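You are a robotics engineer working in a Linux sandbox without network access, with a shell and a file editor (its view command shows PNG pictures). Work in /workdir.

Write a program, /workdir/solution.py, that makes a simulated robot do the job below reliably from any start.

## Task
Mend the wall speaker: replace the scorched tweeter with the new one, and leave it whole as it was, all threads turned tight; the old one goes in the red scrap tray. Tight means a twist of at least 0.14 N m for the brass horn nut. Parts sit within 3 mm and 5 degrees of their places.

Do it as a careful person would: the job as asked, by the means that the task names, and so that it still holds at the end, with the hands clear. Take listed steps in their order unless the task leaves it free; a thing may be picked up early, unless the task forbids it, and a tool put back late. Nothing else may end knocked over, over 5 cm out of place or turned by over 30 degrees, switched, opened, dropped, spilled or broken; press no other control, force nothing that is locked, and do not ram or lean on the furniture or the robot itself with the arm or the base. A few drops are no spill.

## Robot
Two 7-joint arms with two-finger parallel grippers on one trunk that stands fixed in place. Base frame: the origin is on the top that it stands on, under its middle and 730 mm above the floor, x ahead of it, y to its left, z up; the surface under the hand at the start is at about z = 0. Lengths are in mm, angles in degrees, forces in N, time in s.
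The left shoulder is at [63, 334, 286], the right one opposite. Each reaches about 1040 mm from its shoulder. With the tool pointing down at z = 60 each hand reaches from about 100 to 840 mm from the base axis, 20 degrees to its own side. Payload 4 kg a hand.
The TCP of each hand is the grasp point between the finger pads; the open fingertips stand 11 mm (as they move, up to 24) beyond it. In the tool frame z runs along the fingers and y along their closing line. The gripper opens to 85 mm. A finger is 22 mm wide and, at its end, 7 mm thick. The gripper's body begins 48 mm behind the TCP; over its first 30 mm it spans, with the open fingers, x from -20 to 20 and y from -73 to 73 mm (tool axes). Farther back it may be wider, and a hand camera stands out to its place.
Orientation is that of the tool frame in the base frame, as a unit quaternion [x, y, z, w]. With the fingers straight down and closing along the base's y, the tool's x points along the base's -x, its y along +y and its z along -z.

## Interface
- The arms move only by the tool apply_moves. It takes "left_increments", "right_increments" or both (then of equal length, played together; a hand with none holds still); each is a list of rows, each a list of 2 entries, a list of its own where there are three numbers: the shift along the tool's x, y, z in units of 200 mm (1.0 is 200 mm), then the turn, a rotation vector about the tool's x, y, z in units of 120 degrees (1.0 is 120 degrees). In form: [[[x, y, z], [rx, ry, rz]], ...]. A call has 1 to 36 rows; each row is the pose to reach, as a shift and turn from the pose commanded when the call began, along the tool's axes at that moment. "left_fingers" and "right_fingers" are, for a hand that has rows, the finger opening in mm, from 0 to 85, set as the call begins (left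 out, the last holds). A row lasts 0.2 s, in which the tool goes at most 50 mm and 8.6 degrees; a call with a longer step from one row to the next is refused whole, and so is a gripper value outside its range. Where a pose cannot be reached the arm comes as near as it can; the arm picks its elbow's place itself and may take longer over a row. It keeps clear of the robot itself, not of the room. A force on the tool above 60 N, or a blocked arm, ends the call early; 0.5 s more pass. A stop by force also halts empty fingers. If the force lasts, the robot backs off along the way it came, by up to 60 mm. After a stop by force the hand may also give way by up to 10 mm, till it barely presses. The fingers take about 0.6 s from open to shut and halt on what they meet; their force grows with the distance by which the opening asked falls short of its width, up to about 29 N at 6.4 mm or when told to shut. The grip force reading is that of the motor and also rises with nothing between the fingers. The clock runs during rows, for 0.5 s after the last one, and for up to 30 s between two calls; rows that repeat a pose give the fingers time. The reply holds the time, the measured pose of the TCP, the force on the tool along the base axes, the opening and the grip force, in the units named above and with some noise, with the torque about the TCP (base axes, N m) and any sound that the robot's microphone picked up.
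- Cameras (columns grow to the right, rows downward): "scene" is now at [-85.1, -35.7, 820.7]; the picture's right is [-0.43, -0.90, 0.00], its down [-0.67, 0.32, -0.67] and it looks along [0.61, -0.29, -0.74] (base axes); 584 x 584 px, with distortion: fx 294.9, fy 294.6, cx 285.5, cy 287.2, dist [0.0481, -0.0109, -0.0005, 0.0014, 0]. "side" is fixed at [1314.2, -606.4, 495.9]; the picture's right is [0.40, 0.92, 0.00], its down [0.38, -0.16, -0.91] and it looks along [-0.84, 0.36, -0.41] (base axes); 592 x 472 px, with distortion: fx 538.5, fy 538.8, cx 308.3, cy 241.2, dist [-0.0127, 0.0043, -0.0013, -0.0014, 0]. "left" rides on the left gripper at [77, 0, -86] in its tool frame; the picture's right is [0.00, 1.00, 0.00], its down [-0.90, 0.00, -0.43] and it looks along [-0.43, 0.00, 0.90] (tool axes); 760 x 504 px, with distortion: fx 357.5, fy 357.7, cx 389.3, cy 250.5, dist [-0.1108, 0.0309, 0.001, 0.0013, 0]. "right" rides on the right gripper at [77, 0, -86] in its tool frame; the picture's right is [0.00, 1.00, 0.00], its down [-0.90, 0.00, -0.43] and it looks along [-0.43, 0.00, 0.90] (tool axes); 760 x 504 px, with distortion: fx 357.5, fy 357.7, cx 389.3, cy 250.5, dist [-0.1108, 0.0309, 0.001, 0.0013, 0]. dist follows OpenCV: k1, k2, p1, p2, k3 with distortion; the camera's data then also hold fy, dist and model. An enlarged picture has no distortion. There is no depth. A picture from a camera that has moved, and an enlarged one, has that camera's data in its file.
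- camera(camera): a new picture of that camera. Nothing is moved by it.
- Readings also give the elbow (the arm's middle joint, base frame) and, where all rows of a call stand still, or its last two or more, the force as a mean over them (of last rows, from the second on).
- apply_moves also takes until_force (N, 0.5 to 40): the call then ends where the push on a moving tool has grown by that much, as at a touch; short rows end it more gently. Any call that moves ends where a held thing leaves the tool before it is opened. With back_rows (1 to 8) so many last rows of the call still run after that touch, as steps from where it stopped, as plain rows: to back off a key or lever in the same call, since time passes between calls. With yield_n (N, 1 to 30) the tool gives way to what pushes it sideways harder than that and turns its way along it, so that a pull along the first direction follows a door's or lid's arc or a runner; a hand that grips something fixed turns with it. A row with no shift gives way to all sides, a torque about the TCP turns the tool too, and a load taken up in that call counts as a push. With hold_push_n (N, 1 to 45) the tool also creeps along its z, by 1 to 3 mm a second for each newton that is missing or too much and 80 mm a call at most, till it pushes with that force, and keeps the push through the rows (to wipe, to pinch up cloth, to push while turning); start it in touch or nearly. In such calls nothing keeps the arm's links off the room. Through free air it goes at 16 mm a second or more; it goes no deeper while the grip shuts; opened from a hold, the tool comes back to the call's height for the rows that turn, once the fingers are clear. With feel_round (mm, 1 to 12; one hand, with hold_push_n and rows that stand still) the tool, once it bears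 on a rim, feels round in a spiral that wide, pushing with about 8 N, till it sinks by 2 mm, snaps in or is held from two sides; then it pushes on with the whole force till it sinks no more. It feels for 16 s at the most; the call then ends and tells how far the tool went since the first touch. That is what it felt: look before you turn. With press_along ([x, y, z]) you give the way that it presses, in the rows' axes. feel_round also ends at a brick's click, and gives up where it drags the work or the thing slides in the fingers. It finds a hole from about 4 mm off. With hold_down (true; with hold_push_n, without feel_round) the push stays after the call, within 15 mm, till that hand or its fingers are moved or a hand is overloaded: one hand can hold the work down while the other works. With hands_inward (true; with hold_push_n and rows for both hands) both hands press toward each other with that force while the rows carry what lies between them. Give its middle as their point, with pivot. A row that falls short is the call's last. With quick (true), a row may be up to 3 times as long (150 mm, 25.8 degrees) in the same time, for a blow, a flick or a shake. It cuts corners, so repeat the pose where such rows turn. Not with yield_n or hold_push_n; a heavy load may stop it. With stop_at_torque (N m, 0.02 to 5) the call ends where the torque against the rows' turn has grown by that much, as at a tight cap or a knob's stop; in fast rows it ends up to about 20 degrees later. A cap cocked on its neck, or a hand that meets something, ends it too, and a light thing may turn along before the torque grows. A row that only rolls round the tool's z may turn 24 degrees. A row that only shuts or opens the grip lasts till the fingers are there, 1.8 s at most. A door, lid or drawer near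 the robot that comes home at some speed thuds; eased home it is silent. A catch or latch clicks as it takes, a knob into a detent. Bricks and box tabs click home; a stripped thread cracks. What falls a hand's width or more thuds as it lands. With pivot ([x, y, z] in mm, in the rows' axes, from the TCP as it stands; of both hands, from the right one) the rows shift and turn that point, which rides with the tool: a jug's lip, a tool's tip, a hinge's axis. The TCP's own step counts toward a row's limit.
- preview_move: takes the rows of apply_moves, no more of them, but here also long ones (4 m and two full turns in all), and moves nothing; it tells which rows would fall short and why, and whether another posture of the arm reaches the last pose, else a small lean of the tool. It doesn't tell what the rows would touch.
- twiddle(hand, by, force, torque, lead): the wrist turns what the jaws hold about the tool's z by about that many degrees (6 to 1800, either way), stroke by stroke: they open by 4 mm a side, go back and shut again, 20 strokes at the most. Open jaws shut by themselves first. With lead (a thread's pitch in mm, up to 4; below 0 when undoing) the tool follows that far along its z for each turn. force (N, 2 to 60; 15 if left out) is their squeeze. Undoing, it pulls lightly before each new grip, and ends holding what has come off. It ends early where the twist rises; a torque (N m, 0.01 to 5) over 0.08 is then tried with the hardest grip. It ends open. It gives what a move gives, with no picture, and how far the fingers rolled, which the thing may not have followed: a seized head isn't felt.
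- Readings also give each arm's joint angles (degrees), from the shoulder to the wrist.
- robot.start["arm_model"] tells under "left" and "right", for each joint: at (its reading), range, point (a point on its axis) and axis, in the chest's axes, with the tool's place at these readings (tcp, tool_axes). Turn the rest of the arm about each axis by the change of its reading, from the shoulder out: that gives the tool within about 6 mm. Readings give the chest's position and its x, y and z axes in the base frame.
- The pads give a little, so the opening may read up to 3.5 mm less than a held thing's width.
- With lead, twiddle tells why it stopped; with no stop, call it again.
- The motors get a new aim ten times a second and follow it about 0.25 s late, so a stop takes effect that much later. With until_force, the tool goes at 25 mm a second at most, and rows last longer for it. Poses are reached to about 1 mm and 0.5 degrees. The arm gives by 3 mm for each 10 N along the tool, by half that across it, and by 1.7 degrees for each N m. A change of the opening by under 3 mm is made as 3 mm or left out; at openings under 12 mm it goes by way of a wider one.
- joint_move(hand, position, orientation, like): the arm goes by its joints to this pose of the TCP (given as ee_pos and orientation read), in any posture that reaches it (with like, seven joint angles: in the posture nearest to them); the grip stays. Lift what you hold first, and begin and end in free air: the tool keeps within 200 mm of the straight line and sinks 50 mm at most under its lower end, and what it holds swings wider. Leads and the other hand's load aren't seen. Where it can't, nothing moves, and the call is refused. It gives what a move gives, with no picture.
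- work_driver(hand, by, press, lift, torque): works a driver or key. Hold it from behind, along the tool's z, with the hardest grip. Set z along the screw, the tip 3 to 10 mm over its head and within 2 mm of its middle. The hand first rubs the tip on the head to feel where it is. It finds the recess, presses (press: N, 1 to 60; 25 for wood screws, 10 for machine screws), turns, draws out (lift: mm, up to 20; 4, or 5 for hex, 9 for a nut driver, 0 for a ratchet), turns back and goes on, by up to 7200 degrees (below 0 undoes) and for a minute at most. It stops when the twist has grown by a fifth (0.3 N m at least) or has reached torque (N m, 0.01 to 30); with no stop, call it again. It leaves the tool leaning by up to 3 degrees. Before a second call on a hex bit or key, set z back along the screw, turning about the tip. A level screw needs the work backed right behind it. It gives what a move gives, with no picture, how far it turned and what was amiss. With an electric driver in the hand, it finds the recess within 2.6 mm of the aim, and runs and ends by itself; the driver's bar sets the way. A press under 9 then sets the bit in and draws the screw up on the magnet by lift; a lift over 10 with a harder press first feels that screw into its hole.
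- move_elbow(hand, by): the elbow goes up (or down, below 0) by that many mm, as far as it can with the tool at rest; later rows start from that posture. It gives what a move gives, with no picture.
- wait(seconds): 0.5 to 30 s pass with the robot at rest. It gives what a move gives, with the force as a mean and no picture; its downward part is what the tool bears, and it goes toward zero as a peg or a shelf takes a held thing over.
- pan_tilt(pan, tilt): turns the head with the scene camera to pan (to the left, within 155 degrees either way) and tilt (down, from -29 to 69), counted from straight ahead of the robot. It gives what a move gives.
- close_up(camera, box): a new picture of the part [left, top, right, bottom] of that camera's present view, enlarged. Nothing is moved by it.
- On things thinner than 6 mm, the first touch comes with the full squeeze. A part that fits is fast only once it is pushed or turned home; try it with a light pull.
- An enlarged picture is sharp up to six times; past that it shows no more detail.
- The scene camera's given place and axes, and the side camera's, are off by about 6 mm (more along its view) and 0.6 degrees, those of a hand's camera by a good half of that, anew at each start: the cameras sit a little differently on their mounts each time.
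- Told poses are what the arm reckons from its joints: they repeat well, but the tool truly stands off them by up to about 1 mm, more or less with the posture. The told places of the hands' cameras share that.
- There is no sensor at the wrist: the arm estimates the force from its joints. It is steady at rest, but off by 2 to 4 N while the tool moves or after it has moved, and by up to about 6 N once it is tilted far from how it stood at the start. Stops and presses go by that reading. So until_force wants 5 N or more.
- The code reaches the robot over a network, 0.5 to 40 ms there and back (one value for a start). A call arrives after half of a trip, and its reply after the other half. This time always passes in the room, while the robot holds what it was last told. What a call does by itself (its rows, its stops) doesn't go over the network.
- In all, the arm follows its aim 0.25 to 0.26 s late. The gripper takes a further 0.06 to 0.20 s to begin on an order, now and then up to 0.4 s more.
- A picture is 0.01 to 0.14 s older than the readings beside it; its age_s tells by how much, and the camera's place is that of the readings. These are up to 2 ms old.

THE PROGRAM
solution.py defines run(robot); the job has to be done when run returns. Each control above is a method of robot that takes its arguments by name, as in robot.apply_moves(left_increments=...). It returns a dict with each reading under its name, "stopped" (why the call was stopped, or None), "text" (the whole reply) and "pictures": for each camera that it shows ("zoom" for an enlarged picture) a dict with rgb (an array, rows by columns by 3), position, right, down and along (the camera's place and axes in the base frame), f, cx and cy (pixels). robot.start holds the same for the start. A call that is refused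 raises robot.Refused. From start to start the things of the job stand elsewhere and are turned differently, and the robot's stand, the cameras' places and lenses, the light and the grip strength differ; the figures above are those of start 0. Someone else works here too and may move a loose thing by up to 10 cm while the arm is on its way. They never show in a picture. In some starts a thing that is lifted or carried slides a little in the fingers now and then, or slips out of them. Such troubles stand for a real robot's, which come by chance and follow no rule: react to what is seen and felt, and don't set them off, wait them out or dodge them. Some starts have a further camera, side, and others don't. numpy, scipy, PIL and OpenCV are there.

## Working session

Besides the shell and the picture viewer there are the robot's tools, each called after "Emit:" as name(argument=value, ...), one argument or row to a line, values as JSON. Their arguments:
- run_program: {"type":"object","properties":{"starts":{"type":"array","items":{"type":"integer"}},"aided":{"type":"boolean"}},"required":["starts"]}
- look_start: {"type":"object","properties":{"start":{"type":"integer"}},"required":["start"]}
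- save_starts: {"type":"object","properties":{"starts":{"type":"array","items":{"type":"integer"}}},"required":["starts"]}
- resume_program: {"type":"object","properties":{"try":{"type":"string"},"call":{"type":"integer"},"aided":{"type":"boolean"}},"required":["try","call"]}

Start 0 reads:
time: 0.0
left_ee_pos: [543.0, -16.7, 308.4]
left_orientation: [0.0, 1.0, 0.0, 0.0]
left_contact_force: [0.0, 0.0, 0.0]
left_torque: [0.0, 0.0, 0.0]
left_opening: 85.2
left_gripper_force: 0.0
left_joint angles: [33.2, 42.1, -6.4, 44.6, 4.3, 93.5, 142.3]
left_elbow: [299.0, 180.0, 598.1]
right_ee_pos: [406.3, -477.5, 380.1]
right_orientation: [-0.002, 1.0, 0.0, 0.0]
right_contact_force: [0.0, 0.0, 0.0]
right_torque: [0.0, 0.0, 0.0]
right_opening: 85.2
right_gripper_force: 0.1
right_joint angles: [7.6, 9.0, 37.5, 84.8, -5.4, 88.1, -150.1]
right_elbow: [130.0, -326.9, 700.9]
chest position: [0.1, -0.1, 285.8]
chest axes: [[1.0, 0.0004, 0.0], [-0.0004, 1.0, 0.0], [0.0, 0.0, 1.0]]
head pan, tilt: [-25.5, 47.7]
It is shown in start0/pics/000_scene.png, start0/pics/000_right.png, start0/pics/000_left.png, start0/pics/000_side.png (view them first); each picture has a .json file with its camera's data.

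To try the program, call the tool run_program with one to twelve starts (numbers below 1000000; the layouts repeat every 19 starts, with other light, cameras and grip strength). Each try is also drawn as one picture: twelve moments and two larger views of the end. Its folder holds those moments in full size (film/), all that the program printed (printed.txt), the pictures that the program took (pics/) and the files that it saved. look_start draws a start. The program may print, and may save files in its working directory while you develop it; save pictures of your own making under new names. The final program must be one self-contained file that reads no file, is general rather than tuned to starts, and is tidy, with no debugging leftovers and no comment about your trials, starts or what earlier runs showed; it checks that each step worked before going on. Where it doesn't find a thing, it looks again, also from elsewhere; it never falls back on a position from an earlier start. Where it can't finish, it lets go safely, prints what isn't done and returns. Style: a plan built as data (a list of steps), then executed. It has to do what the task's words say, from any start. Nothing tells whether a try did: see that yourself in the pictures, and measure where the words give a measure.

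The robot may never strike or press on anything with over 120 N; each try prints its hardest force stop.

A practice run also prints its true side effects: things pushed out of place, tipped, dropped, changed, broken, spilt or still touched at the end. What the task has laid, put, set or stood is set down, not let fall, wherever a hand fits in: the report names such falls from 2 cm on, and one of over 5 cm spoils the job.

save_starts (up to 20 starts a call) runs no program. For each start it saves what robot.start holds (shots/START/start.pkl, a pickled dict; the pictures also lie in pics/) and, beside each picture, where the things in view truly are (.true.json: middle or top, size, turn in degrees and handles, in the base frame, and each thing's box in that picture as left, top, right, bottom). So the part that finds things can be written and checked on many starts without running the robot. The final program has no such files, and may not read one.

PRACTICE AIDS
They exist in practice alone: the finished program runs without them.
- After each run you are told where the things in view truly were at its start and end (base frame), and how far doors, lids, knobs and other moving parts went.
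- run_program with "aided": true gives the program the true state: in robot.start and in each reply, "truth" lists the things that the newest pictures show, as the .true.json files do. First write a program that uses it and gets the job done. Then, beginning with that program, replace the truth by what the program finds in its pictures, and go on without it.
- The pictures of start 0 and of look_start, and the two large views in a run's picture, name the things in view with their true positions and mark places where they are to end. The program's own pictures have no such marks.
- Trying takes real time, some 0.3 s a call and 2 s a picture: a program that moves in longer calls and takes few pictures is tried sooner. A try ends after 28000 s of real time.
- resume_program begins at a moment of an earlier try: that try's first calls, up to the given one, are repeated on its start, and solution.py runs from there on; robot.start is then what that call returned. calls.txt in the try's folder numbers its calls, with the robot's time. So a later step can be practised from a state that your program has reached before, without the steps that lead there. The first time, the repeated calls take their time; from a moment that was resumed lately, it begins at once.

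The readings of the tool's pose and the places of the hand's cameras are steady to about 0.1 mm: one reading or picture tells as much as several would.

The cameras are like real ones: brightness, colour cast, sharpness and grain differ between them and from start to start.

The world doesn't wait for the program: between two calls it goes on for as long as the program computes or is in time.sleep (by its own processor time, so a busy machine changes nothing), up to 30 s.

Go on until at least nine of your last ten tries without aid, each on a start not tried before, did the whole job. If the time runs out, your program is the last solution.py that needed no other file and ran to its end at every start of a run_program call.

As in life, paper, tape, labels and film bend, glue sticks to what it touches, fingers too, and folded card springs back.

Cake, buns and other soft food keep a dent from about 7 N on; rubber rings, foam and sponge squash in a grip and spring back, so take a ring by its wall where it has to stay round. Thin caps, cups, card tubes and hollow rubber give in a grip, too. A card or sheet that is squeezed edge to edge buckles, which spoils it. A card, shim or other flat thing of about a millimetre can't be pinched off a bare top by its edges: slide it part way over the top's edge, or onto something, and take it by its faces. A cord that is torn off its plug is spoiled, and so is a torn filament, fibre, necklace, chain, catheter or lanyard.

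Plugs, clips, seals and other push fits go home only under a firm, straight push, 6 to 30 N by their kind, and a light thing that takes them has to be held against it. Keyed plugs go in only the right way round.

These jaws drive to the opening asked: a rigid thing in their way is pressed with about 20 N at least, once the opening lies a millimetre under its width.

```bash
cd /workdir; ls -laR . | head -50; nproc; free -g; python3 -V; cat start0/pics/*.json
```

```text
.:
total 16
drwxr-xr-x  4 agent agent 4096 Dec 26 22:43 .
drwxr-xr-x 22 root  root  4096 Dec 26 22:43 ..
drwxr-xr-x  2 agent agent 4096 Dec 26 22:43 pics
drwxr-xr-x  3 agent agent 4096 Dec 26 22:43 start0

./pics:
total 8
drwxr-xr-x 2 agent agent 4096 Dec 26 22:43 .
drwxr-xr-x 4 agent agent 4096 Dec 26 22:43 ..

./start0:
total 12
drwxr-xr-x 3 agent agent 4096 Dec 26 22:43 .
drwxr-xr-x 4 agent agent 4096 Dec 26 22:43 ..
drwxr-xr-x 2 agent agent 4096 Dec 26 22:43 pics

./start0/pics:
total 1980
drwxr-xr-x 2 agent agent   4096 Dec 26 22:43 .
drwxr-xr-x 3 agent agent   4096 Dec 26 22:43 ..
-rw-r--r-- 1 agent agent    269 Jan  1  1970 000_left.json
-rw-r--r-- 1 agent agent 542900 Jan  1  1970 000_left.png
-rw-r--r-- 1 agent agent    265 Jan  1  1970 000_right.json
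-rw-r--r-- 1 agent agent 538690 Jan  1  1970 000_right.png
-rw-r--r-- 1 agent agent    275 Jan  1  1970 000_scene.json
-rw-r--r-- 1 agent agent 460923 Jan  1  1970 000_scene.png
-rw-r--r-- 1 agent agent    275 Jan  1  1970 000_side.json
-rw-r--r-- 1 agent agent 453382 Jan  1  1970 000_side.png
2
               total        used        free      shared  buff/cache   available
Mem:               3           0           3           0           0           3
Swap:              0           0           0
Python 3.13.15
{"position": [466.6, -16.7, 394.9], "right": [-0.0016, 1.0, 0.0013], "down": [0.9026, 0.0008, 0.4304], "along": [0.4304, 0.0018, -0.9026], "f": 357.5, "cx": 389.3, "cy": 250.5, "fy": 357.7, "dist": [-0.1108, 0.0309, 0.001, 0.0013, 0], "model": "radial", "age_s": 0.049}{"position": [328.6, -477.8, 466.3], "right": [-0.0035, 1.0, 0.0012], "down": [0.9029, 0.0026, 0.43], "along": [0.43, 0.0025, -0.9029], "f": 357.5, "cx": 389.3, "cy": 250.5, "fy": 357.7, "dist": [-0.1108, 0.0309, 0.001, 0.0013, 0], "model": "radial", "age_s": 0.04}{"position": [-85.1, -35.7, 820.7], "right": [-0.4303, -0.9027, 0.0], "down": [-0.6678, 0.3184, -0.6728], "along": [0.6073, -0.2895, -0.7398], "f": 294.9, "cx": 285.5, "cy": 287.2, "fy": 294.6, "dist": [0.0481, -0.0109, -0.0005, 0.0014, 0], "model": "radial", "age_s": 0.025}{"position": [1314.2, -606.4, 495.9], "right": [0.396, 0.9182, 0.0], "down": [0.3783, -0.1631, -0.9112], "along": [-0.8367, 0.3609, -0.4119], "f": 538.5, "cx": 308.3, "cy": 241.2, "fy": 538.8, "dist": [-0.0127, 0.0043, -0.0013, -0.0014, 0], "model": "radial", "age_s": 0.049}
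```

View /workdir/start0/pics/000_scene.png

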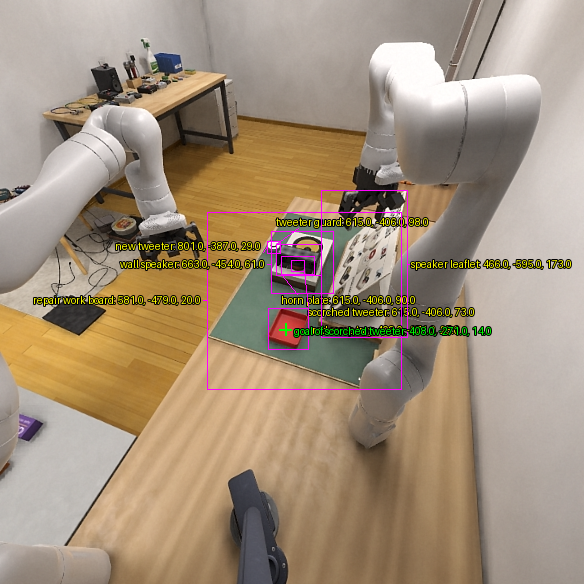

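View /workdir/start0/pics/000_right.png

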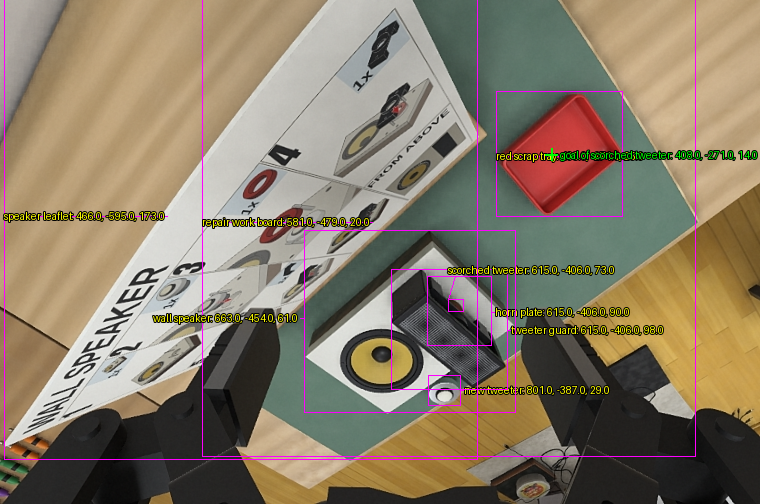

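View /workdir/start0/pics/000_left.png

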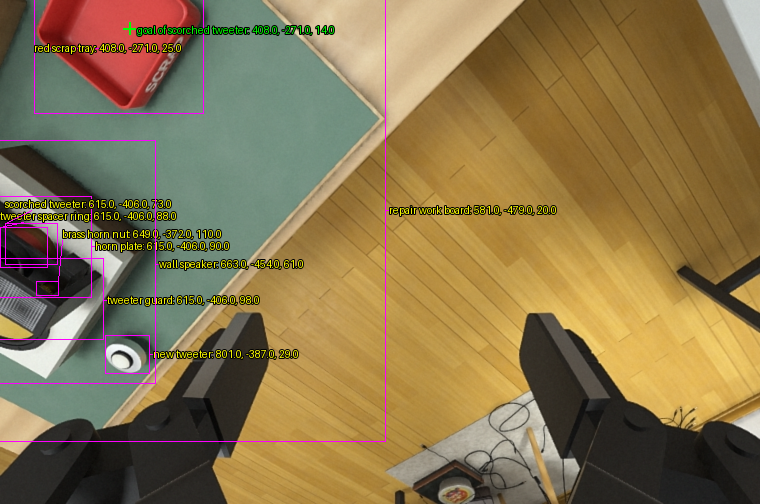

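View /workdir/start0/pics/000_side.png

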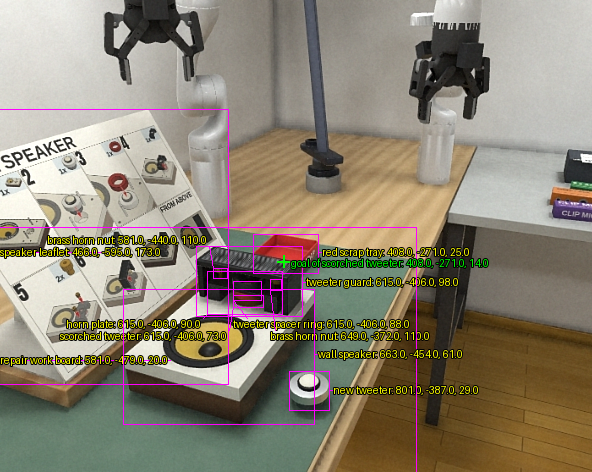

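Emit:
save_starts(
  starts=[0,1,2,3,4,5,6,7,8,9,10,11,12,13,14,15,16,17,18],
)

```text
shots/0: start.pkl, pics/000_scene.true.json, pics/000_right.true.json, pics/000_left.true.json, pics/000_side.true.json
shots/1: start.pkl, pics/000_scene.true.json, pics/000_right.true.json, pics/000_left.true.json, pics/000_side.true.json
shots/2: start.pkl, pics/000_scene.true.json, pics/000_right.true.json, pics/000_left.true.json, pics/000_side.true.json
shots/3: start.pkl, pics/000_scene.true.json, pics/000_right.true.json, pics/000_left.true.json, pics/000_side.true.json
shots/4: start.pkl, pics/000_scene.true.json, pics/000_right.true.json, pics/000_left.true.json, pics/000_side.true.json
shots/5: start.pkl, pics/000_scene.true.json, pics/000_right.true.json, pics/000_left.true.json, pics/000_side.true.json
shots/6: start.pkl, pics/000_scene.true.json, pics/000_right.true.json, pics/000_left.true.json, pics/000_side.true.json
shots/7: start.pkl, pics/000_scene.true.json, pics/000_right.true.json, pics/000_left.true.json, pics/000_side.true.json
shots/8: start.pkl, pics/000_scene.true.json, pics/000_right.true.json, pics/000_left.true.json, pics/000_side.true.json
shots/9: start.pkl, pics/000_scene.true.json, pics/000_right.true.json, pics/000_left.true.json, pics/000_side.true.json
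shots/10: start.pkl, pics/000_scene.true.json, pics/000_right.true.json, pics/000_left.true.json, pics/000_side.true.json
shots/11: start.pkl, pics/000_scene.true.json, pics/000_right.true.json, pics/000_left.true.json, pics/000_side.true.json
shots/12: start.pkl, pics/000_scene.true.json, pics/000_right.true.json, pics/000_left.true.json, pics/000_side.true.json
shots/13: start.pkl, pics/000_scene.true.json, pics/000_right.true.json, pics/000_left.true.json, pics/000_side.true.json
shots/14: start.pkl, pics/000_scene.true.json, pics/000_right.true.json, pics/000_left.true.json, pics/000_side.true.json
shots/15: start.pkl, pics/000_scene.true.json, pics/000_right.true.json, pics/000_left.true.json, pics/000_side.true.json
shots/16: start.pkl, pics/000_scene.true.json, pics/000_right.true.json, pics/000_left.true.json, pics/000_side.true.json
shots/17: start.pkl, pics/000_scene.true.json, pics/000_right.true.json, pics/000_left.true.json, pics/000_side.true.json
shots/18: start.pkl, pics/000_scene.true.json, pics/000_right.true.json, pics/000_left.true.json, pics/000_side.true.json
```

```bash
cd /workdir; ls -R shots | head -40; cat shots/0/pics/*.true.json; pip list 2>/dev/null
```

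```text
shots:
0
1
10
11
12
13
14
15
16
17
18
2
3
4
5
6
7
8
9

shots/0:
pics
start.pkl

shots/0/pics:
000_left.json
000_left.png
000_left.true.json
000_right.json
000_right.png
000_right.true.json
000_scene.json
000_scene.png
000_scene.true.json
000_side.json
000_side.png
000_side.true.json

shots/1:
{"time_s": 0.0, "things": [{"name": "new tweeter", "centre": [801.0, -387.0, 29.0], "size": [52.0, 52.0, 38.0], "yaw": 81.0, "tilt": 0, "foot_top_z": [10.0, 48.0], "box": [105, 335, 149, 373]}, {"name": "tweeter spacer ring", "centre": [615.0, -406.0, 88.0], "size": [52.0, 52.0, 11.0], "yaw": 135.0, "tilt": 0, "foot_top_z": [82.0, 93.0], "box": [0, 227, 47, 267]}, {"name": "horn plate", "centre": [615.0, -406.0, 90.0], "size": [54.0, 118.0, 39.0], "yaw": 135.0, "tilt": 0, "foot_top_z": [70.0, 109.0], "box": [-4, 196, 91, 297]}, {"name": "brass horn nut", "centre": [649.0, -372.0, 110.0], "size": [22.0, 22.0, 23.0], "yaw": 135.0, "tilt": 0, "foot_top_z": [98.0, 121.0], "box": [36, 281, 58, 295]}, {"name": "brass horn nut", "centre": [581.0, -440.0, 110.0], "size": [22.0, 22.0, 23.0], "yaw": 135.0, "tilt": 0, "foot_top_z": [98.0, 121.0]}, {"name": "tweeter guard", "centre": [615.0, -406.0, 98.0], "size": [54.0, 152.0, 73.0], "yaw": 135.0, "tilt": 0, "foot_top_z": [61.0, 134.0], "box": [-4, 258, 103, 339]}, {"name": "scorched tweeter", "centre": [615.0, -406.0, 73.0], "size": [52.0, 52.0, 38.0], "yaw": 135.0, "tilt": 0, "foot_top_z": [54.0, 92.0], "box": [5, 223, 57, 264]}, {"name": "horn scrap", "top": [408.0, -271.0, 14.0], "size": [114.0, 94.0], "yaw": 135.0}, {"name": "speaker leaflet", "centre": [466.0, -595.0, 173.0], "size": [420.0, 193.0, 265.0], "yaw": 135.0, "tilt": 0, "foot_top_z": [40.0, 305.0]}, {"name": "repair work board", "centre": [581.0, -479.0, 20.0], "size":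 [760.0, 530.0, 40.0], "yaw": 135.0, "tilt": 0, "foot_top_z": [0.0, 40.0], "box": [-3, -22, 385, 441]}, {"name": "red scrap tray", "centre": [408.0, -271.0, 25.0], "size": [120.0, 100.0, 30.0], "yaw": 135.0, "tilt": 0, "foot_top_z": [10.0, 40.0], "box": [34, -16, 203, 113]}, {"name": "wall speaker", "centre": [663.0, -454.0, 61.0], "size": [250.0, 170.0, 101.0], "yaw": 135.0, "tilt": 0, "foot_top_z": [10.0, 111.0], "box": [-3, 140, 155, 383]}]}{"time_s": 0.0, "things": [{"name": "new tweeter", "centre": [801.0, -387.0, 29.0], "size": [52.0, 52.0, 38.0], "yaw": 81.0, "tilt": 0, "foot_top_z": [10.0, 48.0], "box": [428, 375, 460, 405]}, {"name": "tweeter spacer ring", "centre": [615.0, -406.0, 88.0], "size": [52.0, 52.0, 11.0], "yaw": 135.0, "tilt": 0, "foot_top_z": [82.0, 93.0]}, {"name": "horn plate", "centre": [615.0, -406.0, 90.0], "size": [54.0, 118.0, 39.0], "yaw": 135.0, "tilt": 0, "foot_top_z": [70.0, 109.0], "box": [427, 276, 491, 345]}, {"name": "brass horn nut", "centre": [649.0, -372.0, 110.0], "size": [22.0, 22.0, 23.0], "yaw": 135.0, "tilt": 0, "foot_top_z": [98.0, 121.0]}, {"name": "brass horn nut", "centre": [581.0, -440.0, 110.0], "size": [22.0, 22.0, 23.0], "yaw": 135.0, "tilt": 0, "foot_top_z": [98.0, 121.0]}, {"name": "tweeter guard", "centre": [615.0, -406.0, 98.0], "size": [54.0, 152.0, 73.0], "yaw": 135.0, "tilt": 0, "foot_top_z": [61.0, 134.0], "box": [391, 269, 507, 389]}, {"name": "scorched tweeter", "centre": [615.0, -406.0, 73.0], "size": [52.0, 52.0, 38.0], "yaw": 135.0, "tilt": 0, "foot_top_z": [54.0, 92.0], "box": [448, 299, 463, 311]}, {"name": "horn scrap", "top": [408.0, -271.0, 14.0], "size": [114.0, 94.0], "yaw": 135.0}, {"name": "speaker leaflet", "centre": [466.0, -595.0, 173.0], "size": [420.0, 193.0, 265.0], "yaw": 135.0, "tilt": 0, "foot_top_z":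 [40.0, 305.0], "box": [4, -21, 477, 459]}, {"name": "repair work board", "centre": [581.0, -479.0, 20.0], "size": [760.0, 530.0, 40.0], "yaw": 135.0, "tilt": 0, "foot_top_z": [0.0, 40.0], "box": [202, -16, 695, 456]}, {"name": "red scrap tray", "centre": [408.0, -271.0, 25.0], "size": [120.0, 100.0, 30.0], "yaw": 135.0, "tilt": 0, "foot_top_z": [10.0, 40.0], "box": [496, 91, 622, 216]}, {"name": "wall speaker", "centre": [663.0, -454.0, 61.0], "size": [250.0, 170.0, 101.0], "yaw": 135.0, "tilt": 0, "foot_top_z": [10.0, 111.0], "box": [304, 230, 515, 412]}]}{"time_s": 0.0, "things": [{"name": "new tweeter", "centre": [801.0, -387.0, 29.0], "size": [52.0, 52.0, 38.0], "yaw": 81.0, "tilt": 0, "foot_top_z": [10.0, 48.0], "box": [267, 241, 280, 253]}, {"name": "tweeter spacer ring", "centre": [615.0, -406.0, 88.0], "size": [52.0, 52.0, 11.0], "yaw": 135.0, "tilt": 0, "foot_top_z": [82.0, 93.0]}, {"name": "horn plate", "centre": [615.0, -406.0, 90.0], "size": [54.0, 118.0, 39.0], "yaw": 135.0, "tilt": 0, "foot_top_z": [70.0, 109.0], "box": [281, 256, 314, 274]}, {"name": "brass horn nut", "centre": [649.0, -372.0, 110.0], "size": [22.0, 22.0, 23.0], "yaw": 135.0, "tilt": 0, "foot_top_z": [98.0, 121.0]}, {"name": "brass horn nut", "centre": [581.0, -440.0, 110.0], "size": [22.0, 22.0, 23.0], "yaw": 135.0, "tilt": 0, "foot_top_z": [98.0, 121.0]}, {"name": "tweeter guard", "centre": [615.0, -406.0, 98.0], "size": [54.0, 152.0, 73.0], "yaw": 135.0, "tilt": 0, "foot_top_z": [61.0, 134.0], "box": [276, 244, 321, 275]}, {"name": "scorched tweeter", "centre": [615.0, -406.0, 73.0], "size": [52.0, 52.0, 38.0], "yaw": 135.0, "tilt": 0, "foot_top_z": [54.0, 92.0], "box": [291, 260, 304, 271]}, {"name": "horn scrap", "top": [408.0, -271.0, 14.0], "size": [114.0, 94.0], "yaw": 135.0}, {"name":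 "speaker leaflet", "centre": [466.0, -595.0, 173.0], "size": [420.0, 193.0, 265.0], "yaw": 135.0, "tilt": 0, "foot_top_z": [40.0, 305.0], "box": [321, 190, 407, 337]}, {"name": "repair work board", "centre": [581.0, -479.0, 20.0], "size": [760.0, 530.0, 40.0], "yaw": 135.0, "tilt": 0, "foot_top_z": [0.0, 40.0], "box": [207, 212, 401, 389]}, {"name": "red scrap tray", "centre": [408.0, -271.0, 25.0], "size": [120.0, 100.0, 30.0], "yaw": 135.0, "tilt": 0, "foot_top_z": [10.0, 40.0], "box": [268, 308, 308, 349]}, {"name": "wall speaker", "centre": [663.0, -454.0, 61.0], "size": [250.0, 170.0, 101.0], "yaw": 135.0, "tilt": 0, "foot_top_z": [10.0, 111.0], "box": [271, 231, 333, 293]}]}{"time_s": 0.0, "things": [{"name": "new tweeter", "centre": [801.0, -387.0, 29.0], "size": [52.0, 52.0, 38.0], "yaw": 81.0, "tilt": 0, "foot_top_z": [10.0, 48.0], "box": [289, 371, 329, 410]}, {"name": "tweeter spacer ring", "centre": [615.0, -406.0, 88.0], "size": [52.0, 52.0, 11.0], "yaw": 135.0, "tilt": 0, "foot_top_z": [82.0, 93.0], "box": [233, 281, 261, 300]}, {"name": "horn plate", "centre": [615.0, -406.0, 90.0], "size": [54.0, 118.0, 39.0], "yaw": 135.0, "tilt": 0, "foot_top_z": [70.0, 109.0], "box": [207, 271, 282, 314]}, {"name": "brass horn nut", "centre": [649.0, -372.0, 110.0], "size": [22.0, 22.0, 23.0], "yaw": 135.0, "tilt": 0, "foot_top_z": [98.0, 121.0], "box": [270, 279, 281, 290]}, {"name": "brass horn nut", "centre": [581.0, -440.0, 110.0], "size": [22.0, 22.0, 23.0], "yaw": 135.0, "tilt": 0, "foot_top_z": [98.0, 121.0], "box": [213, 268, 227, 278]}, {"name": "tweeter guard", "centre": [615.0, -406.0, 98.0], "size": [54.0, 152.0, 73.0], "yaw": 135.0, "tilt": 0, "foot_top_z": [61.0, 134.0], "box": [196, 246, 302, 316]}, {"name": "scorched tweeter", "centre": [615.0, -406.0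, 73.0], "size": [52.0, 52.0, 38.0], "yaw": 135.0, "tilt": 0, "foot_top_z": [54.0, 92.0], "box": [233, 295, 263, 307]}, {"name": "horn scrap", "top": [408.0, -271.0, 14.0], "size": [114.0, 94.0], "yaw": 135.0}, {"name": "speaker leaflet", "centre": [466.0, -595.0, 173.0], "size": [420.0, 193.0, 265.0], "yaw": 135.0, "tilt": 0, "foot_top_z": [40.0, 305.0], "box": [-3, 109, 228, 384]}, {"name": "repair work board", "centre": [581.0, -479.0, 20.0], "size": [760.0, 530.0, 40.0], "yaw": 135.0, "tilt": 0, "foot_top_z": [0.0, 40.0], "box": [-3, 227, 416, 491]}, {"name": "red scrap tray", "centre": [408.0, -271.0, 25.0], "size": [120.0, 100.0, 30.0], "yaw": 135.0, "tilt": 0, "foot_top_z": [10.0, 40.0], "box": [253, 234, 318, 273]}, {"name": "wall speaker", "centre": [663.0, -454.0, 61.0], "size": [250.0, 170.0, 101.0], "yaw": 135.0, "tilt": 0, "foot_top_z": [10.0, 111.0], "box": [123, 289, 314, 424]}]}
```

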